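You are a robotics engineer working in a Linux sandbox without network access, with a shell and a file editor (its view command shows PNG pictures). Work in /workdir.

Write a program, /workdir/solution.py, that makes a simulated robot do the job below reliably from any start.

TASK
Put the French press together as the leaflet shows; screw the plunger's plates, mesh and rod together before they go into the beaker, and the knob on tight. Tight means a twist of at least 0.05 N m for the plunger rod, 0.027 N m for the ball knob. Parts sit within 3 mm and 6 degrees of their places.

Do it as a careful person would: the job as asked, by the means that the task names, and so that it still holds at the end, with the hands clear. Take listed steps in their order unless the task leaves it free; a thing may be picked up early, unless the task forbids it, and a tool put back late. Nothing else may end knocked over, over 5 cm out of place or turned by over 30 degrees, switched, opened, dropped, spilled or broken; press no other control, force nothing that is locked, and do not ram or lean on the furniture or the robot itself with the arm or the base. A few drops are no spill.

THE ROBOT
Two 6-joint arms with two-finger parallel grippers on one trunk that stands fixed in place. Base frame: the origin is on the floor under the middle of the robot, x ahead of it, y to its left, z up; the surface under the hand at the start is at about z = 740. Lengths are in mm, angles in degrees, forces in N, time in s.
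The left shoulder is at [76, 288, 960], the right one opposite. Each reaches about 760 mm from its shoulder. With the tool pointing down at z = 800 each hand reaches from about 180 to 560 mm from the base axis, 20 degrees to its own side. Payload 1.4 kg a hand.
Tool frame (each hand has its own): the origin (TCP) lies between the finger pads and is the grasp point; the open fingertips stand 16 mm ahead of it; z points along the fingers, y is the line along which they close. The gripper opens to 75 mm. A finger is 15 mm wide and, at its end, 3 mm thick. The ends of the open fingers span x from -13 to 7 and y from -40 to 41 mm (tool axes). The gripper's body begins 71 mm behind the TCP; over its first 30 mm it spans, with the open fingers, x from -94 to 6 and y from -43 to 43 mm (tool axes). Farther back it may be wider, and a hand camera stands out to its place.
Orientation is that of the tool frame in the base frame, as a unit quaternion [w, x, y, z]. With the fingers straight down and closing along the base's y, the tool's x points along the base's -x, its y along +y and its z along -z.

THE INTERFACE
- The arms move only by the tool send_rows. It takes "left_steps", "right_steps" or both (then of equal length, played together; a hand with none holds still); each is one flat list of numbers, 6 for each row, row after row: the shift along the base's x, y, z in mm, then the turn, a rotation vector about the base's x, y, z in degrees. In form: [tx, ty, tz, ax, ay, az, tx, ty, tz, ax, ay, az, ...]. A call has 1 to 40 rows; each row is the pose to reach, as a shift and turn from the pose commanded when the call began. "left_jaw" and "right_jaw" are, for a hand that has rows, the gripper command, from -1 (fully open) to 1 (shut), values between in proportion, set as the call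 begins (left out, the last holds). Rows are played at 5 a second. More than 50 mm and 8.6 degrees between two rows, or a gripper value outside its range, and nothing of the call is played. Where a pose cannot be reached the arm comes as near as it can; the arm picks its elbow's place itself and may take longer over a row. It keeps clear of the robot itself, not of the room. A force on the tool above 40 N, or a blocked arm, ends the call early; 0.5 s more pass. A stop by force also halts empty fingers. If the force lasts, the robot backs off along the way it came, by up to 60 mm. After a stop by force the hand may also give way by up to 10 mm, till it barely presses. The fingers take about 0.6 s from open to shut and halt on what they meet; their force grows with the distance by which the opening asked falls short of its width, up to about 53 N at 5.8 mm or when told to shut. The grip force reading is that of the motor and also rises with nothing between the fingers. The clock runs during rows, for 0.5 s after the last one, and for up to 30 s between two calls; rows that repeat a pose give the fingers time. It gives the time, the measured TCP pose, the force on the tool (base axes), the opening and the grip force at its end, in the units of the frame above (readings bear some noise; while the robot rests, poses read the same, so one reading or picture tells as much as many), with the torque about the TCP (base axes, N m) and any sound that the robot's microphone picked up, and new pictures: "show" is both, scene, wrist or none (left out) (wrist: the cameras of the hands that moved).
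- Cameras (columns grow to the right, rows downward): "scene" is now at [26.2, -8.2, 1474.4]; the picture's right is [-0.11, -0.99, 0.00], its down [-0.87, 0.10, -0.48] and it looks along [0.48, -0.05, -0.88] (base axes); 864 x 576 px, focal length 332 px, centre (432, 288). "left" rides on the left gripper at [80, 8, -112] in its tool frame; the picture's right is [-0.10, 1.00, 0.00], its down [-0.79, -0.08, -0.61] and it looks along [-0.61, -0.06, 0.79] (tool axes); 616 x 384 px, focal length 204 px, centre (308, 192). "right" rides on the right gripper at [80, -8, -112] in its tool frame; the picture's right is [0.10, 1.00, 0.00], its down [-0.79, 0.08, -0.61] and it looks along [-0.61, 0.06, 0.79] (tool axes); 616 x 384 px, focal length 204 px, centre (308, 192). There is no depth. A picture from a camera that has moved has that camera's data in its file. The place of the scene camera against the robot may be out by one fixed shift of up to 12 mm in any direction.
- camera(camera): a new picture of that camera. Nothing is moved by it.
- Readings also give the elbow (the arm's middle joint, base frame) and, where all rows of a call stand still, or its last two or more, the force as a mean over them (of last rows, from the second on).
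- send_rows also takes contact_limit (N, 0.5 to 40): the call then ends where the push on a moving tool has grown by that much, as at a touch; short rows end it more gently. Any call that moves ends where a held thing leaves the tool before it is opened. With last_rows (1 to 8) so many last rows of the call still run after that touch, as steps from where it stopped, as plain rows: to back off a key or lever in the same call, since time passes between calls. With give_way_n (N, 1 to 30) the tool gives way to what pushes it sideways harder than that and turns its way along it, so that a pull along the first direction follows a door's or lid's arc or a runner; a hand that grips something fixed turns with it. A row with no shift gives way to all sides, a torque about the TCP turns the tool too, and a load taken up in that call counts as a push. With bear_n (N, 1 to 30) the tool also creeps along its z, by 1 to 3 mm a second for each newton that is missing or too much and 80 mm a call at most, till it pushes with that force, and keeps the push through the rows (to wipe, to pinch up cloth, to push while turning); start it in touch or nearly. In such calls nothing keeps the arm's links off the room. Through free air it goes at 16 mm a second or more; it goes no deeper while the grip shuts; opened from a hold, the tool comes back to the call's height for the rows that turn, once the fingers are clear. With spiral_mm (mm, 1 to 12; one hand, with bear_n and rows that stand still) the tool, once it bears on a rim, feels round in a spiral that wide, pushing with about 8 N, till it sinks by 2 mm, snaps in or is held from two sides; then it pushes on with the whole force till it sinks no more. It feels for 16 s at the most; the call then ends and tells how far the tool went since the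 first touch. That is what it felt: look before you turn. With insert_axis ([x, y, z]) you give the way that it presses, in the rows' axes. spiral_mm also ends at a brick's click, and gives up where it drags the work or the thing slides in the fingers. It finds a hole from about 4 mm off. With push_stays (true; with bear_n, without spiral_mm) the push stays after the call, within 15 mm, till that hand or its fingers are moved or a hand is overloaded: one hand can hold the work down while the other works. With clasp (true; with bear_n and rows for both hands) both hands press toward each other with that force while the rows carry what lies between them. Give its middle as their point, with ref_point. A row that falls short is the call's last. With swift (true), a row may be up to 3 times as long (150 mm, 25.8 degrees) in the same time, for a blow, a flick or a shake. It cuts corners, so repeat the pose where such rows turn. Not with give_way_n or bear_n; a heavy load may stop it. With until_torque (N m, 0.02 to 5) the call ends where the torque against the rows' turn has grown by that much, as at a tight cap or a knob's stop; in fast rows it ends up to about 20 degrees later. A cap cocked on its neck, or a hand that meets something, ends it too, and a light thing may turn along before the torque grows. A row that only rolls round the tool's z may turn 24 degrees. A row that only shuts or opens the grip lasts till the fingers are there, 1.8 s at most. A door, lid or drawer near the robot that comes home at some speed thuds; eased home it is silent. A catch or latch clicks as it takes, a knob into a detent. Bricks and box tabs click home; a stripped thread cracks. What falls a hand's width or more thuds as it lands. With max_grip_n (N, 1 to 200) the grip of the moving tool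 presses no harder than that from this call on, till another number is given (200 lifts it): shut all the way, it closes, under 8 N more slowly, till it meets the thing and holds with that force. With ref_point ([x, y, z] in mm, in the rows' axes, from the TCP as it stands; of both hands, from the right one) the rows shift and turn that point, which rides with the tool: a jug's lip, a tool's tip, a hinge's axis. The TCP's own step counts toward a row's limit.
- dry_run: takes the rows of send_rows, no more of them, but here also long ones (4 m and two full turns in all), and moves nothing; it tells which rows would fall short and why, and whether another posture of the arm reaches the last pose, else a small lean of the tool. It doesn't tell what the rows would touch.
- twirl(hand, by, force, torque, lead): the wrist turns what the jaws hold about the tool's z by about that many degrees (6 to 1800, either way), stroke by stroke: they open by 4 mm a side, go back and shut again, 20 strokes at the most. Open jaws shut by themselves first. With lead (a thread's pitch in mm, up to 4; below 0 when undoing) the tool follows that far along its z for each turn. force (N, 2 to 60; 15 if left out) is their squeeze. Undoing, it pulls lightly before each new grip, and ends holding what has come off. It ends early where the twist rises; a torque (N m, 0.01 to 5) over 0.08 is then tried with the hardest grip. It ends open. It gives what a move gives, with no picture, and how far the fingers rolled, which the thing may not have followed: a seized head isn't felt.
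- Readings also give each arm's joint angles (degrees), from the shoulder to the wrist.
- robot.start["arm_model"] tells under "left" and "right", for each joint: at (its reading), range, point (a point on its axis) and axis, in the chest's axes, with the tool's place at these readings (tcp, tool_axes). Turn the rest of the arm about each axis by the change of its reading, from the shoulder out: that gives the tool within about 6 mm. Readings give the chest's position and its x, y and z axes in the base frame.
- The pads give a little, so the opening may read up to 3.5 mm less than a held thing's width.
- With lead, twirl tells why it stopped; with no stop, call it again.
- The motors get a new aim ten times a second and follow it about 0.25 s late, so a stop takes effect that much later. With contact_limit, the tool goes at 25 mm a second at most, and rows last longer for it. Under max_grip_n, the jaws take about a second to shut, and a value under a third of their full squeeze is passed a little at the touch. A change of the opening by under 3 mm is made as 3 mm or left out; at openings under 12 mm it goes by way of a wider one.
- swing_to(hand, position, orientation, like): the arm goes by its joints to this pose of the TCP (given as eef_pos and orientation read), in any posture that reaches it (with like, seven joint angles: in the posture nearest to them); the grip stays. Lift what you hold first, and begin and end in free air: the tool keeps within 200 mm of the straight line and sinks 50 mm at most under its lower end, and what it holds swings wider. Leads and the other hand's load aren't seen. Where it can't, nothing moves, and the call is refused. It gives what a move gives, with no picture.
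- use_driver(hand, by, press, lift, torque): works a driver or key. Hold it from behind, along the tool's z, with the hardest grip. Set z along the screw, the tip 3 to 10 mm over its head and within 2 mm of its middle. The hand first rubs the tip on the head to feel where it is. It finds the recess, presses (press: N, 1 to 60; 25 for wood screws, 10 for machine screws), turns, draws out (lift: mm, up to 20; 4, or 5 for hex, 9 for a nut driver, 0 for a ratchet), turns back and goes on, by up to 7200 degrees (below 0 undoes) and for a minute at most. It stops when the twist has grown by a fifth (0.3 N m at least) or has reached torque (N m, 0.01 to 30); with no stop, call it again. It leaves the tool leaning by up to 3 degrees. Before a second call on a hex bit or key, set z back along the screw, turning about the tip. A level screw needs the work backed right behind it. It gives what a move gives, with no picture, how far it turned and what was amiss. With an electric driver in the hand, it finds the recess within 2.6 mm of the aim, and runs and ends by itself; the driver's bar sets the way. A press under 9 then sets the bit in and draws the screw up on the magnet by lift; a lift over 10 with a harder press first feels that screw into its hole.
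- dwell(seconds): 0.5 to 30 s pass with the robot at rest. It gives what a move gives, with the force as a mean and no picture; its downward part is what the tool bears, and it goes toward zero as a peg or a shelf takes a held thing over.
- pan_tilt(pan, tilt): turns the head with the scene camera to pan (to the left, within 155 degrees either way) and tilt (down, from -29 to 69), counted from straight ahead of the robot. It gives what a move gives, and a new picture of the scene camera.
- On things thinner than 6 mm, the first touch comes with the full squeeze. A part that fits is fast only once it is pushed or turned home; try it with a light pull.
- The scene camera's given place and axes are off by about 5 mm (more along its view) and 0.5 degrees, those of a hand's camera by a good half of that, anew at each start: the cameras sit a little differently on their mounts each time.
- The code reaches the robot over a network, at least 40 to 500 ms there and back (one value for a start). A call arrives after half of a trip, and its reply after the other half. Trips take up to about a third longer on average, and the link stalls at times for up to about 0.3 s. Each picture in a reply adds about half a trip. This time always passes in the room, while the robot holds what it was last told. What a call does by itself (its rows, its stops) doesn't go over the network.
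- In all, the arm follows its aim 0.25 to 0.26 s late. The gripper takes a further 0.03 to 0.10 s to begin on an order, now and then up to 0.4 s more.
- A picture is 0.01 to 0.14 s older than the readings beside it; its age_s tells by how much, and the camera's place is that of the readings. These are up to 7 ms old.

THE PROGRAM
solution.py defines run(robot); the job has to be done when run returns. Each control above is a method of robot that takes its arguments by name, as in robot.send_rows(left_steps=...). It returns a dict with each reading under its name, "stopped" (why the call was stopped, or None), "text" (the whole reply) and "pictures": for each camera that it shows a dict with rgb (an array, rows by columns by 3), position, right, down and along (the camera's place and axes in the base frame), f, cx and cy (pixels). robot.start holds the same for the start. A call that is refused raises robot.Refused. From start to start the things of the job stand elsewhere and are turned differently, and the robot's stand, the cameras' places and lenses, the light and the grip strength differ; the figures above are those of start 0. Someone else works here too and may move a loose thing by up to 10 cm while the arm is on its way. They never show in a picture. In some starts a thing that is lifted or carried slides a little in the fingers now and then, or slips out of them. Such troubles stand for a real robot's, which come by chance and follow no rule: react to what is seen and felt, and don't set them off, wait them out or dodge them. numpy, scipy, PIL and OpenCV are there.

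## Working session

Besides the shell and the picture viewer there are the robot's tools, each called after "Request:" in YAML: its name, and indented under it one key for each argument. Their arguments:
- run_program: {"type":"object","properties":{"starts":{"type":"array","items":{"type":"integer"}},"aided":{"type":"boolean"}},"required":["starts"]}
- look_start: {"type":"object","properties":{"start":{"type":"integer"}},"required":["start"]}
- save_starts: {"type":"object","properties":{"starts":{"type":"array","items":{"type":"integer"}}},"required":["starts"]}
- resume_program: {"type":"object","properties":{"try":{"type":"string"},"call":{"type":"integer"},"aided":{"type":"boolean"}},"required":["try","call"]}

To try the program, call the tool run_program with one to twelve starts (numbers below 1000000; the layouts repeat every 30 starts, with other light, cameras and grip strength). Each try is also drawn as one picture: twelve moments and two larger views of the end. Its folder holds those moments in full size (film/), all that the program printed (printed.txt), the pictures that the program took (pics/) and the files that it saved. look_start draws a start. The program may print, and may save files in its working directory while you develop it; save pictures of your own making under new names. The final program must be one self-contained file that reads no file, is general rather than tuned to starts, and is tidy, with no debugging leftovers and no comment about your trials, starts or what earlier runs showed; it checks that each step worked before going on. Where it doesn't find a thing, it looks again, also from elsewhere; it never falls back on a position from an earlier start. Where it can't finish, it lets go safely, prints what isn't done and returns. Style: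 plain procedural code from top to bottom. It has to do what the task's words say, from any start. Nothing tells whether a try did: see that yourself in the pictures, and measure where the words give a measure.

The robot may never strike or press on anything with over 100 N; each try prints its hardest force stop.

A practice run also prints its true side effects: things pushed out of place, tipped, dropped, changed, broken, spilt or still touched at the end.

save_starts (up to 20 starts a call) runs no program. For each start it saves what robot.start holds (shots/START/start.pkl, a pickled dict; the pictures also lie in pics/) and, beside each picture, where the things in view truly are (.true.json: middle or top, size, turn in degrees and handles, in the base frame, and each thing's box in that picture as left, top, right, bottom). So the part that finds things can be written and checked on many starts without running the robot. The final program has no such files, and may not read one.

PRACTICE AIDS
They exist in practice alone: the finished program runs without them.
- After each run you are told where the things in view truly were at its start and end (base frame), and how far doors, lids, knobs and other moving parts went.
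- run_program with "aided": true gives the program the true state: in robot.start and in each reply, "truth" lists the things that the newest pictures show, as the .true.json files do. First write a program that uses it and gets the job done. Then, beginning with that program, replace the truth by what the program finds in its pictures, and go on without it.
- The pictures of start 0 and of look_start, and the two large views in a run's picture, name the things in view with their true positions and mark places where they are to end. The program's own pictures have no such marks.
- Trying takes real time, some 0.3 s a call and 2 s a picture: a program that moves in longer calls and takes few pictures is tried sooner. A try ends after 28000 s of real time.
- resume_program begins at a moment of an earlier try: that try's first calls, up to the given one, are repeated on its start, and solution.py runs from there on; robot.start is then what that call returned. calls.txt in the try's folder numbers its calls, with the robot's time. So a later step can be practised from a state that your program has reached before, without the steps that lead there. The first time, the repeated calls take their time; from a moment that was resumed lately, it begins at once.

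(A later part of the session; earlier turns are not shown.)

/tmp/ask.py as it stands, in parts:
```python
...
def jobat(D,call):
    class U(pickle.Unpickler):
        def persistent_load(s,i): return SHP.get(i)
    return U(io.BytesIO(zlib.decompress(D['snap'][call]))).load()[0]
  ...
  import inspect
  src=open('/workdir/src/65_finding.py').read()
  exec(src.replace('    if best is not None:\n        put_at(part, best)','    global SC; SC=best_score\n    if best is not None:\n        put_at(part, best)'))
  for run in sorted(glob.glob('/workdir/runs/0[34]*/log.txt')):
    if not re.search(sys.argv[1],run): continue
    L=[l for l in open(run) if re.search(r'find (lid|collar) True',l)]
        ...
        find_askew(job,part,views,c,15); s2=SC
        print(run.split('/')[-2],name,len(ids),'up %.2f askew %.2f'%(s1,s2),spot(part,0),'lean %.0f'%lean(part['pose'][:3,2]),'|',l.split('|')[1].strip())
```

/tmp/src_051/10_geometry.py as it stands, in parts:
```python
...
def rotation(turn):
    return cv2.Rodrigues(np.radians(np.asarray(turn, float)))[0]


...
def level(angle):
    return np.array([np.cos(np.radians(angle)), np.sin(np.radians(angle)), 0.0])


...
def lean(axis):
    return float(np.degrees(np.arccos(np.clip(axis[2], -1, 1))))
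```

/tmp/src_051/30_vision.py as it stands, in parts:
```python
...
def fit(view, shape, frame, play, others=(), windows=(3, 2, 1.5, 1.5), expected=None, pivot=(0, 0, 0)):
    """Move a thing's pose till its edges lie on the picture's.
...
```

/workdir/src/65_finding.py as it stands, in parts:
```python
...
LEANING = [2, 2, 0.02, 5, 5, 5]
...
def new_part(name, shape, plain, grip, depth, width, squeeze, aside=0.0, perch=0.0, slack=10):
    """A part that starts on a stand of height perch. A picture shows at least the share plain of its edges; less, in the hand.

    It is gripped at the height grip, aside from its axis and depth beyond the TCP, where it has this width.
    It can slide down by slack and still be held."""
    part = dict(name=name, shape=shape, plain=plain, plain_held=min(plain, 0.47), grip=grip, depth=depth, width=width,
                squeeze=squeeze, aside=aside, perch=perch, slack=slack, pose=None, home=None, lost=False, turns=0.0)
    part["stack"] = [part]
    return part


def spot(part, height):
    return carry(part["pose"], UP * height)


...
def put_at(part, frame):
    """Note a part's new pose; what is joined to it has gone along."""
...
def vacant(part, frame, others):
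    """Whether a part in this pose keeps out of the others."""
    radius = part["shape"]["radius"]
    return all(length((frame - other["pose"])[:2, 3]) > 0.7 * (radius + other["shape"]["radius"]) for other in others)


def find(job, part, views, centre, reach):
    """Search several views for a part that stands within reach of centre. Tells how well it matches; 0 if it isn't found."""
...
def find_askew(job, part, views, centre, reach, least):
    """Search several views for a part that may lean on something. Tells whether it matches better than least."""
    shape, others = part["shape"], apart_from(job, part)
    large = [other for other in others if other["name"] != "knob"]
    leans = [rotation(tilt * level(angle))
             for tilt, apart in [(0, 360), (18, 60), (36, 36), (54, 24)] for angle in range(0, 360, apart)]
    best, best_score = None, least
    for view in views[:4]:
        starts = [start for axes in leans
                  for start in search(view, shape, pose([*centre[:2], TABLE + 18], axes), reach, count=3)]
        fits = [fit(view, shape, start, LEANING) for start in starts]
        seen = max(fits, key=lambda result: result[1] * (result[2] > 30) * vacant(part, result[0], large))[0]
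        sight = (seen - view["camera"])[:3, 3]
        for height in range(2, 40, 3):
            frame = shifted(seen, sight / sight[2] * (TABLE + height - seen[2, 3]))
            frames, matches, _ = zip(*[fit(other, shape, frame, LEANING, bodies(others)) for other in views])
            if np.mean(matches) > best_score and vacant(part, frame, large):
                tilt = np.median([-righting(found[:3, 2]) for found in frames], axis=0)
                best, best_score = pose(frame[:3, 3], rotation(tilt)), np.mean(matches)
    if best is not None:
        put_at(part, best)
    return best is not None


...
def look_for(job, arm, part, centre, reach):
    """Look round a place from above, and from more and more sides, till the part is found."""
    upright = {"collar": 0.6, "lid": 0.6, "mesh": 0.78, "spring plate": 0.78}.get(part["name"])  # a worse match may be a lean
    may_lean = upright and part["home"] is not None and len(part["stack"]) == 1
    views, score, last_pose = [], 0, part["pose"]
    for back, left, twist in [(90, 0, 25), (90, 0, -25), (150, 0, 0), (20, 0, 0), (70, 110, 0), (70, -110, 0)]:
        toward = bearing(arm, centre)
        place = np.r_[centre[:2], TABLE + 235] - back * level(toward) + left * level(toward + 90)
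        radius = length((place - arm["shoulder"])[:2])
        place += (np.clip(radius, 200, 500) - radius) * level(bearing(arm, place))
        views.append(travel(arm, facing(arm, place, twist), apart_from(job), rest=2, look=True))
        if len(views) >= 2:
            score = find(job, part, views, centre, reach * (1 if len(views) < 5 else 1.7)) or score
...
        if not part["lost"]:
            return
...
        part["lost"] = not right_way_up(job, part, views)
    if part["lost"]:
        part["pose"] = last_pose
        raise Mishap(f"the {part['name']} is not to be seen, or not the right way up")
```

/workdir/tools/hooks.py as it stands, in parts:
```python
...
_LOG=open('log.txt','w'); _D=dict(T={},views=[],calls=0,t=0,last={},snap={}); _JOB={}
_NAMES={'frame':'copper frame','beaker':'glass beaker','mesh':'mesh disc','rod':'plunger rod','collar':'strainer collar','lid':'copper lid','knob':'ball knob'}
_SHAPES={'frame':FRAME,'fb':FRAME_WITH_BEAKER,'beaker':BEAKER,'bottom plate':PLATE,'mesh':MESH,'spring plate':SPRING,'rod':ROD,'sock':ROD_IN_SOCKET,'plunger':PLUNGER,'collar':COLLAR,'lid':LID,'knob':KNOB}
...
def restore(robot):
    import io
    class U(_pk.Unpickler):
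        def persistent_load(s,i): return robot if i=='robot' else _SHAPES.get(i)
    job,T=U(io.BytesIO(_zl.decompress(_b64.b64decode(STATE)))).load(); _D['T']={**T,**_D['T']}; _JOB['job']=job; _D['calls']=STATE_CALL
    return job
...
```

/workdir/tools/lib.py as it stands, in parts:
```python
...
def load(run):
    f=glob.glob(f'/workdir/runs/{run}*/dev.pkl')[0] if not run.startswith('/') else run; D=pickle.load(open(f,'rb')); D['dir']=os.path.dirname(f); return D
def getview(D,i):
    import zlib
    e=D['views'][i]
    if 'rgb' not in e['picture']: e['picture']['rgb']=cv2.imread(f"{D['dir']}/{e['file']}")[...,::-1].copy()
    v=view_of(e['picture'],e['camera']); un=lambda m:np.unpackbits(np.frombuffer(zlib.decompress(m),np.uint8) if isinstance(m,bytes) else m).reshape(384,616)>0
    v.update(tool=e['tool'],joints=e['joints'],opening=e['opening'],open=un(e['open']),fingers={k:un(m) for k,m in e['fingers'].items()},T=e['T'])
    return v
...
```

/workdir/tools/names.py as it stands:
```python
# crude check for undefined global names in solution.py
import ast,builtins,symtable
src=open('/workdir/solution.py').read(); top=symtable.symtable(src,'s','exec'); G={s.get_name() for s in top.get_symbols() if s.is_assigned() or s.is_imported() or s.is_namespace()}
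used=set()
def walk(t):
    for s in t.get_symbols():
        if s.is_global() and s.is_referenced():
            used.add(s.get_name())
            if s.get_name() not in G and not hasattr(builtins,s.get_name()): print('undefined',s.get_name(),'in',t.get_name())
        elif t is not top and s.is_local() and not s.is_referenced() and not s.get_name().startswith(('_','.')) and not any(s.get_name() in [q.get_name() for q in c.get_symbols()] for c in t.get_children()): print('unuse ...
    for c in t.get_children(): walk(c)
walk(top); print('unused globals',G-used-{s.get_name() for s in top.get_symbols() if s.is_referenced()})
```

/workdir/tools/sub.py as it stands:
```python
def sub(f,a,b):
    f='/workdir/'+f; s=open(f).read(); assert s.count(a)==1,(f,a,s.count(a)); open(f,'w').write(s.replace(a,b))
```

```bash
cd /workdir && nproc && cat > /tmp/e.py <<'E'
exec(open('tools/sub.py').read())
F='src/65_finding.py'
sub(F,'''    leans = [rotation(tilt * level(angle))
             for tilt, apart in [(0, 360), (18, 60), (36, 36), (54, 24)] for angle in range(0, 360, apart)]
''','''    most = 45 if part["perch"] else 90  # a disc that is seen edge on would pass for any straight rim
    leans = [rotation(tilt * level(angle)) for tilt, apart in [(0, 360), (18, 60), (36, 36), (54, 24)] if tilt < most
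             for angle in range(0, 360, apart)]
''')
sub(F,'''        fits = [fit(view, shape, start, LEANING) for start in starts]
        seen = max(fits, key=lambda result: result[1] * (result[2] > 30) * vacant(part, result[0], large))[0]
''','''        fits = [fit(view, shape, start, LEANING) for start in starts]
        merits = [match * (count > 30 and lean(frame[:3, 2]) < most and vacant(part, frame, large))
                  for frame, match, count in fits]
        seen = fits[np.argmax(merits)][0]
''')
sub(F,'"mesh": 0.78, "spring plate": 0.78}','"mesh": 0.9, "spring plate": 0.9}')
E
python3 /tmp/e.py; cat > /tmp/q.py <<'E'
import os; os.environ['OMP_NUM_THREADS']=os.environ['OPENBLAS_NUM_THREADS']='1'
__name__='x'; exec(open('/tmp/ask.py').read())
import time
cv2.setNumThreads(1)
src=open('/workdir/src/65_finding.py').read()
exec(src.replace('    if best is not None:\n        put_at(part, best)','    global SC; SC=best_score\n    if best is not None:\n        put_at(part, best)'))
run,call,name,a,b=sys.argv[1],int(sys.argv[2]),sys.argv[3].replace('_',' '),int(sys.argv[4]),int(sys.argv[5])
D=load(run); job=jobat(D,call); part=job[name]; part['plain_held']=.47; part['plain']=job[name]['plain'] if name=='mesh' else .66
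views=[getview(D,i) for i in range(a,b+1)]; c=spot(part,0); t0=time.time()
s=find(job,part,views,c,115); up=spot(part,0)
ok=find_askew(job,part,views,c,150,0.3)
t=views[-1]['T']['mesh disc' if name=='mesh' else name]
print(run,name,b-a+1,'up %.2f'%s,up,'askew %.2f'%SC,spot(part,0),'lean %.0f'%lean(part['pose'][:3,2]),'|',np.round(t['centre']),t['tilt'],'%.0fs'%(time.time()-t0))
E
cat > /tmp/cases <<'E'
052_start208 206 spring_plate 68 73
052_start208 222 spring_plate 78 83
052_start209 148 spring_plate 53 58
052_start204 164 spring_plate 67 72
052_start206 70 mesh 27 32
052_start209 68 mesh 27 32
052_start208 88 mesh 33 38
052_start207 69 mesh 27 28
052_start208 72 mesh 27 28
052_start205 71 mesh 27 28
052_start207 85 mesh 33 34
052_start208 116 mesh 41 42
E
time xargs -P $(nproc) -L1 python3 /tmp/q.py < /tmp/cases
```

```text
2
052_start208 spring plate 6 up 0.71 [546.17 204.79 756.  ] askew 0.96 [550.97 203.58 754.  ] lean 34 | [549. 205. 760.] 33 186s
052_start208 spring plate 6 up 0.69 [546.84 205.65 756.  ] askew 0.97 [549.61 201.05 757.  ] lean 34 | [549. 205. 760.] 33 192s
052_start204 spring plate 6 up 0.75 [527.02 215.79 756.  ] askew 0.99 [529.19 213.47 757.  ] lean 32 | [531. 215. 758.] 28 188s
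052_start209 spring plate 6 up 0.00 [540.77 250.59 740.  ] askew 0.91 [530.62 268.41 754.  ] lean 20 | [528. 268. 757.] 24 197s
052_start206 mesh 6 up 0.00 [473.12 242.59 740.  ] askew 0.38 [534.62 129.45 754.  ] lean 36 | [433. 246. 754.] 20 24s
052_start209 mesh 6 up 0.67 [505.64 346.87 744.  ] askew 0.87 [502.45 346.86 751.  ] lean 11 | [501. 346. 750.] 13 28s
052_start207 mesh 2 up 0.88 [471.72 289.07 756.  ] askew 1.00 [468.62 290.63 763.  ] lean 33 | [474. 293. 756.] 26 10s
052_start208 mesh 6 up 0.72 [515.74 305.01 744.  ] askew 0.92 [511.07 302.38 754.  ] lean 12 | [514. 304. 751.] 13 29s
052_start208 mesh 2 up 0.83 [539.73 292.27 756.  ] askew 0.97 [534.8  292.08 766.  ] lean 19 | [540. 293. 755.] 25 11s
052_start205 mesh 2 up 0.87 [406.03 251.85 744.  ] askew 0.88 [403.42 252.67 751.  ] lean 1 | [405. 245. 745.] 0 10s
052_start207 mesh 2 up 0.88 [456.15 249.34 744.  ] askew 0.88 [457.29 250.44 742.  ] lean 2 | [458. 254. 745.] 180 12s
052_start208 mesh 2 up 0.85 [399.14 407.43 740.  ] askew 0.75 [397.81 406.97 742.  ] lean 3 | [399. 406. 741.] 0 10s
real	7m38.584s
user	14m53.900s
sys	0m1.456s
```

```bash
cd /workdir && cat tools/state.py tools/build.py && python3 tools/state.py 052_start203 57 && cat > exp/res.py <<'E'
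def new_job(robot): return restore(robot)
STEPS=STEPS[1:]
E
python3 tools/build.py exp/res.py exp/state.py tools/hooks.py; grep -c STATE solution.py
```

```text
import pickle,glob,sys,base64
D=pickle.load(open(glob.glob(f'/workdir/runs/{sys.argv[1]}*/dev.pkl')[0],'rb'))
open('/workdir/exp/state.py','w').write('STATE=%r\nSTATE_CALL=%s\n'%(base64.b64encode(D['snap'][int(sys.argv[2])]),sys.argv[-1]))
import glob,sys
s=''.join(open(f).read() for f in sorted(glob.glob('/workdir/src/*.py')))
for f in sys.argv[1:]: s+='\n'+open(f).read()
open('/workdir/solution.py','w').write(s.rstrip('\n')+'\n')
compile(s,'solution.py','exec')
3
```

Request:
resume_program:
  try: "052_start203"
  call: 57
  aided: true

```text
start 203: the program ran to its end; ended at 1340 s after 603 calls; force stops 0; side effects: none; picture: runs/053_start203/film.png
truly, at the start (base frame, mm): copper frame middle [469.0, -3.0, 789.0], turned 134.0 degrees; glass beaker middle [517.0, -351.0, 806.0], turned -92.0 degrees; bottom plate middle [405.0, 240.0, 759.0], turned -90.0 degrees; mesh disc middle [495.0, 240.0, 757.0], turned -90.0 degrees; spring plate middle [495.0, 150.0, 759.0], turned -90.0 degrees; strainer collar middle [520.0, -255.0, 756.0], turned -92.0 degrees; copper lid middle [421.0, -347.0, 757.0], turned -92.0 degrees; plunger rod middle [405.0, 150.0, 821.0], turned -90.0 degrees; ball knob middle [424.0, -251.0, 757.0], turned -92.0 degrees; teal tray middle [470.0, -301.0, 747.0], turned -92.0 degrees; blue tray middle [450.0, 195.0, 752.0], turned -90.0 degrees
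truly, at the end (base frame, mm): copper frame middle [280.0, -25.0, 789.0], turned 170.0 degrees; glass beaker middle [300.0, -28.0, 812.0], turned -40.0 degrees; bottom plate middle [300.0, -29.0, 769.0], turned -94.0 degrees; mesh disc middle [300.0, -29.0, 765.0], turned -87.0 degrees; spring plate middle [300.0, -29.0, 769.0], turned -36.0 degrees; strainer collar middle [299.0, -28.0, 871.0], turned -49.0 degrees; copper lid middle [300.0, -28.0, 890.0], turned -8.0 degrees; plunger rod middle [300.0, -29.0, 849.0], turned -103.0 degrees; ball knob middle [300.0, -29.0, 930.0], turned -145.0 degrees; red napkin middle [411.0, -626.0, 756.0], its own corners [[376.0, -599.0, 741.0], [423.0, -547.0, 752.0], [509.0, -594.0, 766.0], [349.0, -721.0, 741.0]], 32% lying open; teal tray middle [470.0, -301.0, 747.0], turned -92.0 degrees; blue tray middle [450.0, 195.0, 752.0], turned -90.0 degrees
the mesh doesn't sit on the bottom plate
The French press is together.
```

```bash
cd /workdir; python3 tools/build.py; grep -n -E "find|!!!|sits|askew|real|RECOVER|thread_on|[A-Z_]{8,}" runs/053_start203/log.txt | cut -c1-190 | head -60; uptime; ps aux --sort=-%cpu | head -5
```

```text
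3:[62 170] find frame True 0.72 [1, 2] [527.7 -93.2 740. ] | 529 -95 740 t0 y137
16:[79 200] FETCH_FRAME  
34:[106 240] thread_on frame 9.84 
41:[125 264] sits beaker frame True 
42:[125 264] SEAT_BEAKER  
65:[158 310] thread_on bottom plate 10.69 
67:[161 315] sits mesh bottom plate False 
68:[161 315] !!! stack_mesh Mishap("the mesh doesn't sit on the bottom plate") 
69:[164 319] sits mesh bottom plate True 
70:[164 319] RECOVER True 
92:[204 368] thread_on mesh 9.61 
94:[207 373] sits spring plate mesh True 
96:[207 373] STACK_SPRING_PLATE  
132:[279 448] thread_on spring plate 5.86 
174:[379 753] SCREW_ROD  r-b -9 k-r -129 | 378 258 762 t0 y37 | 424 -251 744 t0 y-92
196:[420 806] thread_on frame 23.6 
202:[440 832] SINK_PLUNGER  
222:[472 884] thread_on frame 9.45 
227:[479 893] sits collar frame True 
229:[479 893] SEAT_COLLAR  
245:[502 928] thread_on collar 14.74 
250:[513 942] sits lid collar True 
252:[513 942] SEAT_LID  
284:[567 1006] thread_on lid 3.96 
286:[570 1010] SET_KNOB  
326:[659 1335] sits knob lid True 
327:[659 1335] SCREW_KNOB  r-b -9 k-r -42 | 300 -29 772 t0 y-103 | 300 -29 917 t0 y-145
328:[660 1340] real 1414.18 cpu 93.3
 20:29:01 up 20:30,  0 users,  load average: 0.03, 0.06, 0.26
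USER       PID %CPU %MEM    VSZ   RSS TTY      STAT START   TIME COMMAND
root      6934  0.8  0.0      0     0 ?        I    05:34   7:17 [kdamond.0]
root         1  0.7  0.3  68212 15216 ?        S<Ll Dec25   9:27 /process_api --firecracker-init --addr 0.0.0.0:2024 --max-ws-buffer-size 32768 --block-local-connections --log-vsock-port 5002 --control-vsock-port 5001 --listen-vsock-port 2024 --tcp-readiness-only --auth-required
root        43  0.0  0.0      0     0 ?        SN   Dec25   0:30 [khugepaged]
```

```bash
cd /workdir && python3 tools/build.py && python3 tools/names.py | grep -v unused; awk 'length>128' solution.py; grep -n -E "log\(|_D\[|truth|open\(" solution.py; cp solution.py /tmp/solution_054.py; cp -r src /tmp/src_054; wc -l solution.py; head -30 solution.py; sed -n '/^def find_askew/,/^# ----/p' solution.py
```

```text
1645 solution.py
"""Puts the French press together.

The arms are first calibrated on the two trays and the table. The parts are found by fitting their edges to the hand
cameras' pictures, brought together under those cameras and lowered by feel. The steps are listed in STEPS, at the end.
"""
import cv2
import numpy as np
from scipy.ndimage import maximum_filter1d
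from scipy.optimize import least_squares
from scipy.spatial.transform import Rotation

UP = np.array([0.0, 0.0, 1.0])
TABLE = 740.0


class Mishap(Exception):
    """Something went wrong in a step."""


# ---------------------------------------------------------------- poses (4 x 4, mm and degrees)

def rotation(turn):
    return cv2.Rodrigues(np.radians(np.asarray(turn, float)))[0]


def turn_of(matrix):
    return Rotation.from_matrix(matrix[:3, :3]).as_rotvec(degrees=True)


def pose(place=(0, 0, 0), axes=np.eye(3)):
def find_askew(job, part, views, centre, reach, least):
    """Search several views for a part that may lean on something. Tells whether it matches better than least."""
    shape, others = part["shape"], apart_from(job, part)
    large = [other for other in others if other["name"] != "knob"]
    most = 45 if part["perch"] else 90  # a disc that is seen edge on would pass for any straight rim
    leans = [rotation(tilt * level(angle)) for tilt, apart in [(0, 360), (18, 60), (36, 36), (54, 24)] if tilt < most
             for angle in range(0, 360, apart)]
    best, best_score = None, least
    for view in views[:4]:
        starts = [start for axes in leans
                  for start in search(view, shape, pose([*centre[:2], TABLE + 18], axes), reach, count=3)]
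        fits = [fit(view, shape, start, LEANING) for start in starts]
        merits = [match * (count > 30 and lean(frame[:3, 2]) < most and vacant(part, frame, large))
                  for frame, match, count in fits]
        seen = fits[np.argmax(merits)][0]
        sight = (seen - view["camera"])[:3, 3]
        for height in range(2, 40, 3):
            frame = shifted(seen, sight / sight[2] * (TABLE + height - seen[2, 3]))
            frames, matches, _ = zip(*[fit(other, shape, frame, LEANING, bodies(others)) for other in views])
            if np.mean(matches) > best_score and vacant(part, frame, large):
                tilt = np.median([-righting(found[:3, 2]) for found in frames], axis=0)
                best, best_score = pose(frame[:3, 3], rotation(tilt)), np.mean(matches)
    if best is not None:
        put_at(part, best)
    return best is not None


def right_way_up(job, part, views):
    """Whether the views show a part plainly better in its pose than turned over; the discs look alike either way."""
    if part["perch"]:
        return True
    shape, others = part["shape"], bodies(apart_from(job, part))
    over = part["pose"] @ pose(UP * shape["height"], rotation([180, 0, 0]))
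    up, down = (np.mean([locate(view, shape, frame, 8, STANDING, others)[1] for view in views])
                for frame in (part["pose"], over))
    return up > down + 0.13


def look_for(job, arm, part, centre, reach):
    """Look round a place from above, and from more and more sides, till the part is found."""
    upright = {"collar": 0.6, "lid": 0.6, "mesh": 0.9, "spring plate": 0.9}.get(part["name"])  # a worse match may be a lean
    may_lean = upright and part["home"] is not None and len(part["stack"]) == 1
    views, score, last_pose = [], 0, part["pose"]
    for back, left, twist in [(90, 0, 25), (90, 0, -25), (150, 0, 0), (20, 0, 0), (70, 110, 0), (70, -110, 0)]:
        toward = bearing(arm, centre)
        place = np.r_[centre[:2], TABLE + 235] - back * level(toward) + left * level(toward + 90)
        radius = length((place - arm["shoulder"])[:2])
        place += (np.clip(radius, 200, 500) - radius) * level(bearing(arm, place))
        views.append(travel(arm, facing(arm, place, twist), apart_from(job), rest=2, look=True))
        if len(views) >= 2:
            score = find(job, part, views, centre, reach * (1 if len(views) < 5 else 1.7)) or score
        part["lost"] = not (score > upright and right_way_up(job, part, views) if may_lean else score)
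        if not part["lost"]:
            return
    if may_lean and (find_askew(job, part, views, centre, 1.3 * reach, max(score, part["plain_held"]) + 0.1) or score):
        part["lost"] = not right_way_up(job, part, views)
    if part["lost"]:
        part["pose"] = last_pose
        raise Mishap(f"the {part['name']} is not to be seen, or not the right way up")


# ---------------------------------------------------------------- taking, aiming and setting down
```

Request:
run_program:
  starts: [260,261,262,263,264,265,266,267,268,269,270,271]
  aided: false

```text
start 260: the program ran to its end; ended at 1271 s after 651 calls; force stops 0; side effects: none; picture: runs/054_start260/film.png
truly, at the start (base frame, mm): copper frame middle [529.0, -41.0, 789.0], turned 22.0 degrees; glass beaker middle [512.0, -312.0, 806.0], turned -98.0 degrees; bottom plate middle [416.0, 292.0, 759.0], turned -92.0 degrees; mesh disc middle [506.0, 288.0, 757.0], turned -92.0 degrees; spring plate middle [502.0, 198.0, 759.0], turned -92.0 degrees; strainer collar middle [525.0, -216.0, 756.0], turned -98.0 degrees; copper lid middle [417.0, -299.0, 757.0], turned -98.0 degrees; plunger rod middle [412.0, 202.0, 821.0], turned -92.0 degrees; ball knob middle [430.0, -204.0, 757.0], turned -98.0 degrees; red napkin middle [411.0, -576.0, 756.0], its own corners [[376.0, -549.0, 741.0], [423.0, -497.0, 752.0], [509.0, -545.0, 766.0], [349.0, -672.0, 741.0]], 32% lying open; blue tray middle [459.0, 245.0, 752.0], turned -92.0 degrees; teal tray middle [471.0, -258.0, 747.0], turned -98.0 degrees
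truly, at the end (base frame, mm): copper frame middle [313.0, -10.0, 789.0], turned 36.0 degrees; glass beaker middle [295.0, -23.0, 812.0], turned -53.0 degrees; bottom plate middle [296.0, -24.0, 769.0], turned -115.0 degrees; mesh disc middle [295.0, -25.0, 765.0], turned -130.0 degrees; spring plate middle [295.0, -24.0, 769.0], turned -59.0 degrees; strainer collar middle [296.0, -23.0, 871.0], turned -64.0 degrees; copper lid middle [296.0, -24.0, 890.0], turned -54.0 degrees; plunger rod middle [296.0, -24.0, 849.0], turned -121.0 degrees; ball knob middle [296.0, -24.0, 930.0], turned -158.0 degrees; red napkin middle [411.0, -576.0, 756.0], its own corners [[376.0, -549.0, 741.0], [423.0, -497.0, 752.0], [509.0, -545.0, 766.0], [349.0, -672.0, 741.0]], 32% lying open; blue tray middle [458.0, 245.0, 752.0], turned -93.0 degrees; teal tray middle [471.0, -258.0, 747.0], turned -98.0 degrees
The French press is together.

start 261: the program ran to its end; ended at 1519 s after 673 calls; force stops 0; side effects: none; picture: runs/054_start261/film.png
truly, at the start (base frame, mm): copper frame middle [466.0, -28.0, 789.0], turned 41.0 degrees; glass beaker middle [444.0, -343.0, 806.0], turned -89.0 degrees; bottom plate middle [416.0, 237.0, 759.0], turned -88.0 degrees; mesh disc middle [506.0, 240.0, 757.0], turned -88.0 degrees; spring plate middle [509.0, 150.0, 759.0], turned -88.0 degrees; strainer collar middle [442.0, -247.0, 756.0], turned -89.0 degrees; copper lid middle [348.0, -345.0, 757.0], turned -89.0 degrees; plunger rod middle [419.0, 147.0, 821.0], turned -88.0 degrees; ball knob middle [346.0, -249.0, 757.0], turned -89.0 degrees; teal tray middle [395.0, -296.0, 747.0], turned -89.0 degrees; blue tray middle [463.0, 193.0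, 752.0], turned -88.0 degrees
truly, at the end (base frame, mm): copper frame middle [312.0, -5.0, 789.0], turned 61.0 degrees; glass beaker middle [300.0, -24.0, 812.0], turned -38.0 degrees; bottom plate middle [300.0, -24.0, 769.0], turned -82.0 degrees; mesh disc middle [300.0, -25.0, 765.0], turned -97.0 degrees; spring plate middle [300.0, -24.0, 769.0], turned -29.0 degrees; strainer collar middle [300.0, -24.0, 871.0], turned -49.0 degrees; copper lid middle [299.0, -24.0, 890.0], turned -17.0 degrees; plunger rod middle [300.0, -24.0, 849.0], turned -91.0 degrees; ball knob middle [300.0, -24.0, 930.0], turned -144.0 degrees; red napkin middle [411.0, -626.0, 756.0], its own corners [[376.0, -599.0, 741.0], [423.0, -547.0, 752.0], [509.0, -594.0, 766.0], [349.0, -721.0, 741.0]], 32% lying open; teal tray middle [395.0, -296.0, 747.0], turned -89.0 degrees; blue tray middle [463.0, 193.0, 752.0], turned -88.0 degrees
The French press is together.

start 262: the program ran to its end; ended at 1278 s after 618 calls; force stops 0; side effects: none; picture: runs/054_start262/film.png
truly, at the start (base frame, mm): copper frame middle [384.0, -141.0, 789.0], turned 159.0 degrees; glass beaker middle [426.0, -401.0, 806.0], turned -83.0 degrees; bottom plate middle [355.0, 190.0, 759.0], turned -90.0 degrees; mesh disc middle [445.0, 190.0, 757.0], turned -90.0 degrees; spring plate middle [445.0, 100.0, 759.0], turned -90.0 degrees; strainer collar middle [414.0, -305.0, 756.0], turned -83.0 degrees; copper lid middle [330.0, -412.0, 757.0], turned -83.0 degrees; plunger rod middle [355.0, 100.0, 821.0], turned -90.0 degrees; ball knob middle [319.0, -317.0, 757.0], turned -83.0 degrees; teal tray middle [372.0, -359.0, 747.0], turned -83.0 degrees; blue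 tray middle [400.0, 145.0, 752.0], turned -90.0 degrees; leaflet middle [754.0, -134.0, 873.0], turned -88.0 degrees
truly, at the end (base frame, mm): copper frame middle [291.0, -18.0, 789.0], turned -176.0 degrees; glass beaker middle [311.0, -17.0, 812.0], turned -25.0 degrees; mesh disc middle [311.0, -18.0, 765.0], turned -66.0 degrees; spring plate middle [310.0, -18.0, 769.0], turned -100.0 degrees; strainer collar middle [311.0, -17.0, 871.0], turned -40.0 degrees; copper lid middle [310.0, -18.0, 890.0], turned -23.0 degrees; plunger rod middle [310.0, -18.0, 849.0], turned -144.0 degrees; ball knob middle [310.0, -18.0, 930.0], turned -128.0 degrees; teal tray middle [372.0, -359.0, 747.0], turned -83.0 degrees; red napkin middle [361.0, -676.0, 756.0], its own corners [[326.0, -649.0, 741.0], [373.0, -597.0, 752.0], [459.0, -645.0, 766.0], [299.0, -772.0, 741.0]], 32% lying open; blue tray middle [400.0, 146.0, 752.0], turned -90.0 degrees
The French press is together.

start 263: the program ran to its end; ended at 1317 s after 665 calls; force stops 0; side effects: none; picture: runs/054_start263/film.png
truly, at the start (base frame, mm): copper frame middle [469.0, -3.0, 789.0], turned 134.0 degrees; glass beaker middle [517.0, -351.0, 806.0], turned -92.0 degrees; bottom plate middle [405.0, 240.0, 759.0], turned -90.0 degrees; mesh disc middle [495.0, 240.0, 757.0], turned -90.0 degrees; spring plate middle [495.0, 150.0, 759.0], turned -90.0 degrees; strainer collar middle [520.0, -255.0, 756.0], turned -92.0 degrees; copper lid middle [421.0, -347.0, 757.0], turned -92.0 degrees; plunger rod middle [405.0, 150.0, 821.0], turned -90.0 degrees; ball knob middle [424.0, -251.0, 757.0], turned -92.0 degrees; teal tray middle [470.0, -301.0, 747.0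], turned -92.0 degrees; blue tray middle [450.0, 195.0, 752.0], turned -90.0 degrees
truly, at the end (base frame, mm): copper frame middle [281.0, -16.0, 789.0], turned 157.0 degrees; glass beaker middle [300.0, -24.0, 812.0], turned -42.0 degrees; bottom plate middle [299.0, -26.0, 769.0], turned -101.0 degrees; mesh disc middle [299.0, -25.0, 765.0], turned -102.0 degrees; spring plate middle [299.0, -25.0, 769.0], turned -47.0 degrees; strainer collar middle [300.0, -25.0, 871.0], turned -59.0 degrees; copper lid middle [299.0, -26.0, 890.0], turned -37.0 degrees; plunger rod middle [299.0, -26.0, 849.0], turned -110.0 degrees; ball knob middle [299.0, -26.0, 930.0], turned -151.0 degrees; red napkin middle [411.0, -626.0, 756.0], its own corners [[376.0, -599.0, 741.0], [423.0, -547.0, 752.0], [509.0, -594.0, 766.0], [349.0, -721.0, 741.0]], 32% lying open; teal tray middle [470.0, -301.0, 747.0], turned -92.0 degrees; blue tray middle [450.0, 195.0, 752.0], turned -90.0 degrees
The French press is together.

start 264: the program ran to its end; ended at 1410 s after 614 calls; force stops 0; side effects: none; picture: runs/054_start264/film.png
truly, at the start (base frame, mm): copper frame middle [474.0, 27.0, 789.0], turned -151.0 degrees; glass beaker middle [555.0, -304.0, 806.0], turned -86.0 degrees; bottom plate middle [455.0, 290.0, 759.0], turned -90.0 degrees; mesh disc middle [545.0, 290.0, 757.0], turned -90.0 degrees; spring plate middle [545.0, 200.0, 759.0], turned -90.0 degrees; strainer collar middle [548.0, -208.0, 756.0], turned -86.0 degrees; copper lid middle [459.0, -311.0, 757.0], turned -86.0 degrees; plunger rod middle [455.0, 200.0, 821.0], turned -90.0 degrees; ball knob middle [452.0, -215.0, 757.0], turned -86.0 degrees; blue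 tray middle [500.0, 245.0, 752.0], turned -90.0 degrees; red napkin middle [461.0, -576.0, 756.0], its own corners [[426.0, -549.0, 741.0], [473.0, -497.0, 752.0], [559.0, -545.0, 766.0], [399.0, -672.0, 741.0]], 32% lying open; teal tray middle [503.0, -259.0, 747.0], turned -86.0 degrees
truly, at the end (base frame, mm): copper frame middle [313.0, -21.0, 789.0], turned -174.0 degrees; glass beaker middle [333.0, -18.0, 812.0], turned -44.0 degrees; bottom plate middle [333.0, -19.0, 769.0], turned -94.0 degrees; mesh disc middle [333.0, -19.0, 765.0], turned -108.0 degrees; spring plate middle [333.0, -19.0, 769.0], turned -38.0 degrees; strainer collar middle [332.0, -18.0, 871.0], turned -55.0 degrees; copper lid middle [333.0, -19.0, 890.0], turned -24.0 degrees; plunger rod middle [333.0, -19.0, 849.0], turned -104.0 degrees; ball knob middle [333.0, -19.0, 930.0], turned -147.0 degrees; red napkin middle [461.0, -576.0, 756.0], its own corners [[426.0, -549.0, 741.0], [473.0, -497.0, 752.0], [559.0, -545.0, 766.0], [399.0, -672.0, 741.0]], 32% lying open; teal tray middle [503.0, -259.0, 747.0], turned -86.0 degrees; blue tray middle [498.0, 245.0, 752.0], turned -90.0 degrees
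The French press is together.

start 265: the program ran to its end; ended at 1285 s after 620 calls; force stops 0; side effects: none; picture: runs/054_start265/film.png
truly, at the start (base frame, mm): copper frame middle [427.0, -74.0, 789.0], turned 151.0 degrees; glass beaker middle [462.0, -334.0, 806.0], turned -90.0 degrees; bottom plate middle [355.0, 240.0, 759.0], turned -90.0 degrees; mesh disc middle [445.0, 240.0, 757.0], turned -90.0 degrees; spring plate middle [445.0, 150.0, 759.0], turned -90.0 degrees; strainer collar middle [463.0, -238.0, 756.0], turned -90.0 degrees; copper lid middle [366.0, -334.0, 757.0], turned -90.0 degrees; plunger rod middle [355.0, 150.0, 821.0], turned -90.0 degrees; ball knob middle [367.0, -238.0, 757.0], turned -90.0 degrees; teal tray middle [415.0, -286.0, 747.0], turned -90.0 degrees; blue tray middle [400.0, 195.0, 752.0], turned -90.0 degrees; leaflet middle [646.0, -67.0, 873.0], turned -92.0 degrees
truly, at the end (base frame, mm): copper frame middle [284.0, -21.0, 789.0], turned 170.0 degrees; glass beaker middle [304.0, -24.0, 812.0], turned -41.0 degrees; mesh disc middle [303.0, -26.0, 765.0], turned -170.0 degrees; spring plate middle [303.0, -25.0, 769.0], turned -99.0 degrees; strainer collar middle [304.0, -26.0, 871.0], turned -52.0 degrees; copper lid middle [303.0, -26.0, 890.0], turned -31.0 degrees; plunger rod middle [303.0, -26.0, 849.0], turned -161.0 degrees; ball knob middle [303.0, -26.0, 930.0], turned -147.0 degrees; red napkin middle [361.0, -626.0, 756.0], its own corners [[326.0, -599.0, 741.0], [373.0, -547.0, 752.0], [459.0, -595.0, 766.0], [299.0, -722.0, 741.0]], 32% lying open; teal tray middle [415.0, -286.0, 747.0], turned -90.0 degrees; blue tray middle [400.0, 195.0, 752.0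], turned -90.0 degrees
The French press is together.

start 266: the program ran to its end; ended at 1245 s after 586 calls; force stops 0; side effects: none; picture: runs/054_start266/film.png
truly, at the start (base frame, mm): copper frame middle [451.0, -78.0, 789.0], turned 68.0 degrees; glass beaker middle [498.0, -353.0, 806.0], turned -90.0 degrees; bottom plate middle [405.0, 240.0, 759.0], turned -90.0 degrees; mesh disc middle [495.0, 240.0, 757.0], turned -90.0 degrees; spring plate middle [495.0, 150.0, 759.0], turned -90.0 degrees; strainer collar middle [498.0, -257.0, 756.0], turned -90.0 degrees; copper lid middle [402.0, -353.0, 757.0], turned -90.0 degrees; plunger rod middle [405.0, 150.0, 821.0], turned -90.0 degrees; ball knob middle [402.0, -257.0, 757.0], turned -90.0 degrees; teal tray middle [450.0, -305.0, 747.0], turned -90.0 degrees; blue tray middle [450.0, 195.0, 752.0], turned -90.0 degrees
truly, at the end (base frame, mm): copper frame middle [303.0, -1.0, 789.0], turned 89.0 degrees; glass beaker middle [302.0, -22.0, 812.0], turned -40.0 degrees; bottom plate middle [303.0, -23.0, 769.0], turned -99.0 degrees; mesh disc middle [302.0, -24.0, 765.0], turned -98.0 degrees; spring plate middle [302.0, -23.0, 769.0], turned -46.0 degrees; strainer collar middle [302.0, -22.0, 871.0], turned -53.0 degrees; copper lid middle [302.0, -23.0, 890.0], turned -29.0 degrees; plunger rod middle [303.0, -23.0, 849.0], turned -105.0 degrees; ball knob middle [303.0, -23.0, 930.0], turned -139.0 degrees; red napkin middle [411.0, -626.0, 756.0], its own corners [[376.0, -599.0, 741.0], [423.0, -547.0, 752.0], [509.0, -595.0, 766.0], [349.0, -722.0, 741.0]], 32% lying open; teal tray middle [450.0, -305.0, 747.0], turned -90.0 degrees; blue tray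 middle [449.0, 195.0, 752.0], turned -90.0 degrees
The French press is together.

start 267: the program ran to its end; ended at 1361 s after 640 calls; force stops 0; side effects: none; picture: runs/054_start267/film.png
truly, at the start (base frame, mm): copper frame middle [531.0, 45.0, 789.0], turned 81.0 degrees; glass beaker middle [426.0, -315.0, 806.0], turned -114.0 degrees; bottom plate middle [405.0, 290.0, 759.0], turned -90.0 degrees; mesh disc middle [495.0, 290.0, 757.0], turned -90.0 degrees; spring plate middle [495.0, 200.0, 759.0], turned -90.0 degrees; strainer collar middle [465.0, -227.0, 756.0], turned -114.0 degrees; copper lid middle [338.0, -276.0, 757.0], turned -114.0 degrees; plunger rod middle [405.0, 200.0, 821.0], turned -90.0 degrees; ball knob middle [377.0, -188.0, 757.0], turned -114.0 degrees; teal tray middle [401.0, -252.0, 747.0], turned -114.0 degrees; blue tray middle [450.0, 245.0, 752.0], turned -90.0 degrees
truly, at the end (base frame, mm): copper frame middle [308.0, 4.0, 789.0], turned 62.0 degrees; glass beaker middle [298.0, -14.0, 812.0], turned -67.0 degrees; bottom plate middle [298.0, -15.0, 769.0], turned -107.0 degrees; mesh disc middle [297.0, -15.0, 765.0], turned -122.0 degrees; spring plate middle [297.0, -15.0, 769.0], turned -63.0 degrees; strainer collar middle [297.0, -14.0, 871.0], turned -65.0 degrees; copper lid middle [297.0, -15.0, 890.0], turned -57.0 degrees; plunger rod middle [298.0, -15.0, 849.0], turned -115.0 degrees; ball knob middle [298.0, -15.0, 930.0], turned -174.0 degrees; red napkin middle [411.0, -576.0, 756.0], its own corners [[376.0, -549.0, 741.0], [423.0, -497.0, 752.0], [509.0, -545.0, 766.0], [349.0, -672.0, 741.0]], 32% lying open; teal tray middle [401.0, -252.0, 747.0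], turned -114.0 degrees; blue tray middle [450.0, 245.0, 752.0], turned -90.0 degrees
The French press is together.

start 268: the program ran to its end; ended at 1515 s after 605 calls; force stops 0; side effects: none; picture: runs/054_start268/film.png
truly, at the start (base frame, mm): copper frame middle [578.0, -28.0, 789.0], turned -58.0 degrees; glass beaker middle [589.0, -285.0, 806.0], turned -86.0 degrees; bottom plate middle [473.0, 291.0, 759.0], turned -90.0 degrees; mesh disc middle [563.0, 290.0, 757.0], turned -90.0 degrees; spring plate middle [562.0, 200.0, 759.0], turned -90.0 degrees; strainer collar middle [583.0, -189.0, 756.0], turned -86.0 degrees; copper lid middle [493.0, -291.0, 757.0], turned -86.0 degrees; plunger rod middle [472.0, 201.0, 821.0], turned -90.0 degrees; ball knob middle [487.0, -195.0, 757.0], turned -86.0 degrees; red napkin middle [511.0, -576.0, 756.0], its own corners [[476.0, -549.0, 741.0], [523.0, -497.0, 752.0], [609.0, -544.0, 766.0], [449.0, -671.0, 741.0]], 32% lying open; blue tray middle [518.0, 245.0, 752.0], turned -90.0 degrees; teal tray middle [538.0, -240.0, 747.0], turned -86.0 degrees
truly, at the end (base frame, mm): copper frame middle [387.0, -50.0, 789.0], turned -60.0 degrees; glass beaker middle [376.0, -31.0, 812.0], turned -50.0 degrees; bottom plate middle [376.0, -32.0, 769.0], turned -88.0 degrees; mesh disc middle [376.0, -32.0, 765.0], turned -25.0 degrees; spring plate middle [376.0, -32.0, 769.0], turned -42.0 degrees; strainer collar middle [376.0, -30.0, 871.0], turned -65.0 degrees; copper lid middle [376.0, -31.0, 890.0], turned -54.0 degrees; plunger rod middle [376.0, -31.0, 849.0], turned -100.0 degrees; ball knob middle [376.0, -31.0, 930.0], turned -163.0 degrees; red napkin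 middle [511.0, -576.0, 756.0], its own corners [[476.0, -549.0, 741.0], [523.0, -497.0, 752.0], [609.0, -544.0, 766.0], [449.0, -671.0, 741.0]], 32% lying open; blue tray middle [516.0, 245.0, 752.0], turned -90.0 degrees; teal tray middle [538.0, -240.0, 747.0], turned -86.0 degrees
the right arm was stopped: stopped in row 6 (right hand): the held thing left the tool; the commanded pose is now the measured one
The French press is together.

start 269: the program ran to its end; ended at 1286 s after 650 calls; force stops 0; side effects: none; picture: runs/054_start269/film.png
truly, at the start (base frame, mm): copper frame middle [544.0, 8.0, 789.0], turned 85.0 degrees; glass beaker middle [562.0, -241.0, 806.0], turned -83.0 degrees; bottom plate middle [455.0, 340.0, 759.0], turned -90.0 degrees; mesh disc middle [545.0, 340.0, 757.0], turned -90.0 degrees; spring plate middle [545.0, 250.0, 759.0], turned -90.0 degrees; strainer collar middle [550.0, -146.0, 756.0], turned -83.0 degrees; copper lid middle [467.0, -253.0, 757.0], turned -83.0 degrees; plunger rod middle [455.0, 250.0, 821.0], turned -90.0 degrees; ball knob middle [455.0, -158.0, 757.0], turned -83.0 degrees; red napkin middle [461.0, -526.0, 756.0], its own corners [[426.0, -499.0, 741.0], [473.0, -447.0, 752.0], [559.0, -495.0, 766.0], [399.0, -622.0, 741.0]], 32% lying open; blue tray middle [500.0, 295.0, 752.0], turned -90.0 degrees; teal tray middle [509.0, -200.0, 747.0], turned -83.0 degrees
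truly, at the end (base frame, mm): copper frame middle [356.0, -12.0, 789.0], turned 99.0 degrees; glass beaker middle [359.0, -33.0, 812.0], turned -54.0 degrees; bottom plate middle [359.0, -33.0, 769.0], turned -81.0 degrees; mesh disc middle [359.0, -34.0, 765.0], turned -63.0 degrees; spring plate middle [359.0, -34.0, 769.0], turned -23.0 degrees; strainer collar middle [359.0, -33.0, 871.0], turned -60.0 degrees; copper lid middle [358.0, -33.0, 890.0], turned -20.0 degrees; plunger rod middle [359.0, -33.0, 849.0], turned -85.0 degrees; ball knob middle [359.0, -33.0, 930.0], turned -152.0 degrees; red napkin middle [461.0, -526.0, 756.0], its own corners [[426.0, -499.0, 741.0], [473.0, -447.0, 752.0], [559.0, -495.0, 766.0], [399.0, -622.0, 741.0]], 32% lying open; blue tray middle [500.0, 295.0, 752.0], turned -90.0 degrees; teal tray middle [509.0, -200.0, 747.0], turned -83.0 degrees
The French press is together.

start 270: the program ran to its end; ended at 1429 s after 623 calls; force stops 0; side effects: none; picture: runs/054_start270/film.png
truly, at the start (base frame, mm): copper frame middle [453.0, -30.0, 789.0], turned 11.0 degrees; glass beaker middle [469.0, -290.0, 806.0], turned -84.0 degrees; bottom plate middle [330.0, 288.0, 759.0], turned -91.0 degrees; mesh disc middle [420.0, 286.0, 757.0], turned -91.0 degrees; spring plate middle [418.0, 196.0, 759.0], turned -91.0 degrees; strainer collar middle [459.0, -194.0, 756.0], turned -84.0 degrees; copper lid middle [374.0, -300.0, 757.0], turned -84.0 degrees; plunger rod middle [328.0, 199.0, 821.0], turned -91.0 degrees; ball knob middle [363.0, -205.0, 757.0], turned -84.0 degrees; red napkin middle [361.0, -576.0, 756.0], its own corners [[326.0, -549.0, 741.0], [373.0, -497.0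, 752.0], [459.0, -544.0, 766.0], [299.0, -671.0, 741.0]], 32% lying open; blue tray middle [374.0, 242.0, 752.0], turned -91.0 degrees; teal tray middle [416.0, -247.0, 747.0], turned -84.0 degrees; leaflet middle [709.0, -2.0, 873.0], turned -108.0 degrees
truly, at the end (base frame, mm): copper frame middle [319.0, -14.0, 789.0], turned 20.0 degrees; glass beaker middle [299.0, -20.0, 812.0], turned -41.0 degrees; mesh disc middle [299.0, -21.0, 765.0], turned -178.0 degrees; spring plate middle [299.0, -21.0, 769.0], turned -121.0 degrees; strainer collar middle [300.0, -20.0, 871.0], turned -55.0 degrees; copper lid middle [299.0, -21.0, 890.0], turned -40.0 degrees; plunger rod middle [299.0, -22.0, 849.0], turned -167.0 degrees; ball knob middle [299.0, -22.0, 930.0], turned -150.0 degrees; red napkin middle [361.0, -576.0, 756.0], its own corners [[326.0, -549.0, 741.0], [373.0, -497.0, 752.0], [459.0, -544.0, 766.0], [299.0, -671.0, 741.0]], 32% lying open; blue tray middle [374.0, 243.0, 752.0], turned -91.0 degrees; teal tray middle [416.0, -247.0, 747.0], turned -84.0 degrees
The French press is together.

start 271: the program ran to its end; ended at 1493 s after 666 calls; force stops 0; side effects: none; picture: runs/054_start271/film.png
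truly, at the start (base frame, mm): copper frame middle [441.0, -111.0, 789.0], turned -139.0 degrees; glass beaker middle [427.0, -406.0, 806.0], turned -99.0 degrees; bottom plate middle [355.0, 190.0, 759.0], turned -90.0 degrees; mesh disc middle [445.0, 190.0, 757.0], turned -90.0 degrees; spring plate middle [445.0, 100.0, 759.0], turned -90.0 degrees; strainer collar middle [443.0, -311.0, 756.0], turned -99.0 degrees; copper lid middle [333.0, -391.0, 757.0], turned -99.0 degrees; plunger rod middle [355.0, 100.0, 821.0], turned -90.0 degrees; ball knob middle [348.0, -296.0, 757.0], turned -99.0 degrees; blue tray middle [400.0, 145.0, 752.0], turned -90.0 degrees; teal tray middle [388.0, -351.0, 747.0], turned -99.0 degrees; leaflet middle [688.0, -106.0, 873.0], turned -104.0 degrees
truly, at the end (base frame, mm): copper frame middle [231.0, -47.0, 789.0], turned -127.0 degrees; glass beaker middle [243.0, -30.0, 812.0], turned -32.0 degrees; bottom plate middle [243.0, -32.0, 769.0], turned -108.0 degrees; mesh disc middle [242.0, -31.0, 765.0], turned -55.0 degrees; spring plate middle [243.0, -31.0, 769.0], turned -74.0 degrees; strainer collar middle [243.0, -31.0, 871.0], turned -41.0 degrees; copper lid middle [242.0, -31.0, 890.0], turned -10.0 degrees; plunger rod middle [243.0, -32.0, 849.0], turned -118.0 degrees; ball knob middle [243.0, -32.0, 930.0], turned -137.0 degrees; teal tray middle [388.0, -351.0, 747.0], turned -99.0 degrees; red napkin middle [361.0, -676.0, 756.0], its own corners [[326.0, -649.0, 741.0], [373.0, -597.0, 752.0], [459.0, -645.0, 766.0], [299.0, -772.0, 741.0]], 32% lying open; blue tray middle [400.0, 145.0, 752.0], turned -90.0 degrees
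The French press is together.
```

```bash
cd /workdir; for r in 053_start203 043_start182 043_start181 039_start160 039_start157 038_start142 038_start151; do echo == $r; sed -n '/SET_KNOB/,$p' runs/$r/log.txt | grep -E "grip_at|tighten|SCREW_KNOB" | sed -E 's/.*\] (grip_at|tighten|SCREW_KNOB) [a-z ]*(True|False)? *r-b (-?[0-9]+) k-r (-?[0-9]+) \| [0-9-]+ [0-9-]+ [0-9]+ t[0-9]+ (y-?[0-9]+) \| [0-9-]+ [0-9-]+ ([0-9]+).*/\1\2:\4,\5,z\6/' | tr '\n' ' ' | sed 's/grip_at://g'; echo; done; ls runs/054_start262
```

```text
== 053_start203
-41,y-10,z923 121,y-11,z922 -78,y-12,z922 86,y-15,z921 -112,y-15,z921 50,y-17,z920 -148,y-19,z920 18,y-24,z919 -180,y-26,z919 -18,y-27,z918 143,y-28,z917 -24,y-60,z917 -27,y103,z917 -27,y-96,z917 tightenTrue:-41,y-102,z917 -42,y-101,z917 tightenTrue:-42,y-102,z917 -42,y-102,z917 tightenTrue:-42,y-103,z917 SCREW_KNOB:-42,y-103,z917 
== 043_start182
-28,y-19,z923 135,y-21,z922 -63,y-22,z922 98,y-23,z921 -100,y-24,z921 62,y-25,z920 -138,y-25,z920 24,y-26,z919 -175,y-27,z919 -14,y-27,z918 148,y-28,z917 -11,y-68,z917 -13,y95,z917 -14,y-104,z917 tightenTrue:-29,y-109,z917 -29,y-109,z917 tightenTrue:-28,y-111,z917 -28,y-111,z917 tightenTrue:-28,y-112,z917 SCREW_KNOB:-28,y-112,z917 
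== 043_start181
-26,y-20,z923 137,y-23,z922 -61,y-24,z922 101,y-25,z921 -98,y-25,z921 63,y-26,z920 -136,y-26,z920 26,y-27,z919 -172,y-28,z919 -9,y-30,z918 152,y-30,z917 -11,y-65,z917 -14,y99,z917 -14,y-100,z917 tightenTrue:-27,y-108,z917 -27,y-108,z917 tightenTrue:-27,y-111,z917 -27,y-111,z917 tightenTrue:-27,y-112,z917 SCREW_KNOB:-27,y-112,z917 
== 039_start160
-16,y-41,z923 146,y-42,z922 -52,y-43,z922 109,y-44,z921 -88,y-45,z921 72,y-46,z920 -126,y-47,z920 36,y-48,z919 -163,y-49,z919 -1,y-50,z918 162,y-51,z917 -5,y-83,z917 -5,y78,z917 -5,y-119,z917 tightenTrue:-16,y-125,z917 -16,y-125,z917 tightenTrue:-16,y-127,z917 -16,y-127,z917 tightenTrue:-16,y-128,z917 SCREW_KNOB:-16,y-128,z917 
== 039_start157
14,y-70,z923 176,y-71,z922 -22,y-73,z922 140,y-74,z921 -57,y-75,z921 104,y-76,z920 -93,y-77,z920 68,y-77,z919 -129,y-80,z919 34,y-82,z918 -164,y-83,z917 31,y-117,z917 30,y46,z917 30,y-153,z917 tightenTrue:14,y-163,z917 14,y-163,z917 tightenTrue:14,y-164,z917 13,y-163,z917 tightenTrue:14,y-164,z917 SCREW_KNOB:14,y-164,z917 
== 038_start142
-21,y-9,z923 143,y-12,z922 -56,y-13,z922 107,y-15,z921 -91,y-16,z921 71,y-17,z920 -128,y-18,z920 35,y-20,z919 -163,y-22,z919 0,y-24,z918 160,y-24,z917 -6,y-58,z917 -7,y104,z917 -8,y-94,z917 tightenTrue:-21,y-97,z917 -21,y-97,z917 tightenTrue:-21,y-98,z917 -21,y-98,z917 tightenTrue:-21,y-99,z917 SCREW_KNOB:-21,y-99,z917 
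== 038_start151
-70,y-44,z923 93,y-45,z922 -106,y-46,z922 57,y-48,z921 -141,y-49,z921 21,y-50,z920 -176,y-52,z920 -15,y-53,z919 149,y-56,z919 -47,y-59,z918 117,y-62,z917 -52,y-93,z917 -54,y70,z917 -54,y-129,z917 tightenTrue:-70,y-137,z917 -70,y-137,z917 tightenTrue:-69,y-140,z917 -69,y-140,z917 tightenTrue:-70,y-140,z917 SCREW_KNOB:-70,y-140,z917 
calls.txt
film
film.png
pics
printed.txt
solution.py
```

```bash
cd /workdir && grep -h "SCREW_KNOB" runs/03[4-9]*/log.txt runs/04*/log.txt runs/05*/log.txt | sed -E 's/.*r-b (-?[0-9]+) k-r (-?[0-9]+) .*/\2/' | sort -n | tr '\n' ' '; echo; tail -32 runs/054_start262/calls.txt | cut -c1-200
```

```text
-118 -86 -84 -82 -81 -79 -70 -64 -61 -60 -60 -60 -59 -58 -58 -56 -56 -54 -54 -53 -53 -52 -50 -50 -50 -50 -48 -47 -46 -44 -43 -42 -42 -41 -41 -40 -39 -38 -38 -38 -37 -37 -36 -36 -35 -33 -32 -32 -31 -29 -28 -28 -27 -26 -25 -24 -21 -18 -16 -16 -16 -11 -9 7 8 14 15 17 18 22 29 
587 1199.2 s send_rows
588 1206.8 s send_rows
589 1207.9 s send_rows
590 1216.3 s send_rows
591 1220.0 s send_rows
592 1227.5 s send_rows
593 1228.8 s send_rows
594 1233.9 s send_rows
595 1235.4 s send_rows
596 1236.4 s send_rows
597 1237.8 s send_rows
598 1240.2 s send_rows
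599 1246.4 s send_rows
600 1247.8 s send_rows
601 1249.6 s send_rows
602 1251.1 s send_rows
603 1252.1 s send_rows
604 1253.1 s send_rows
605 1254.1 s send_rows
606 1255.4 s send_rows
607 1257.9 s send_rows
608 1259.8 s send_rows
609 1261.2 s send_rows
610 1262.4 s send_rows
611 1263.9 s send_rows
612 1264.9 s send_rows
613 1266.3 s send_rows
614 1268.7 s send_rows
615 1270.1 s send_rows
616 1271.5 s send_rows
617 1273.1 s send_rows
618 1277.7 s send_rows
```

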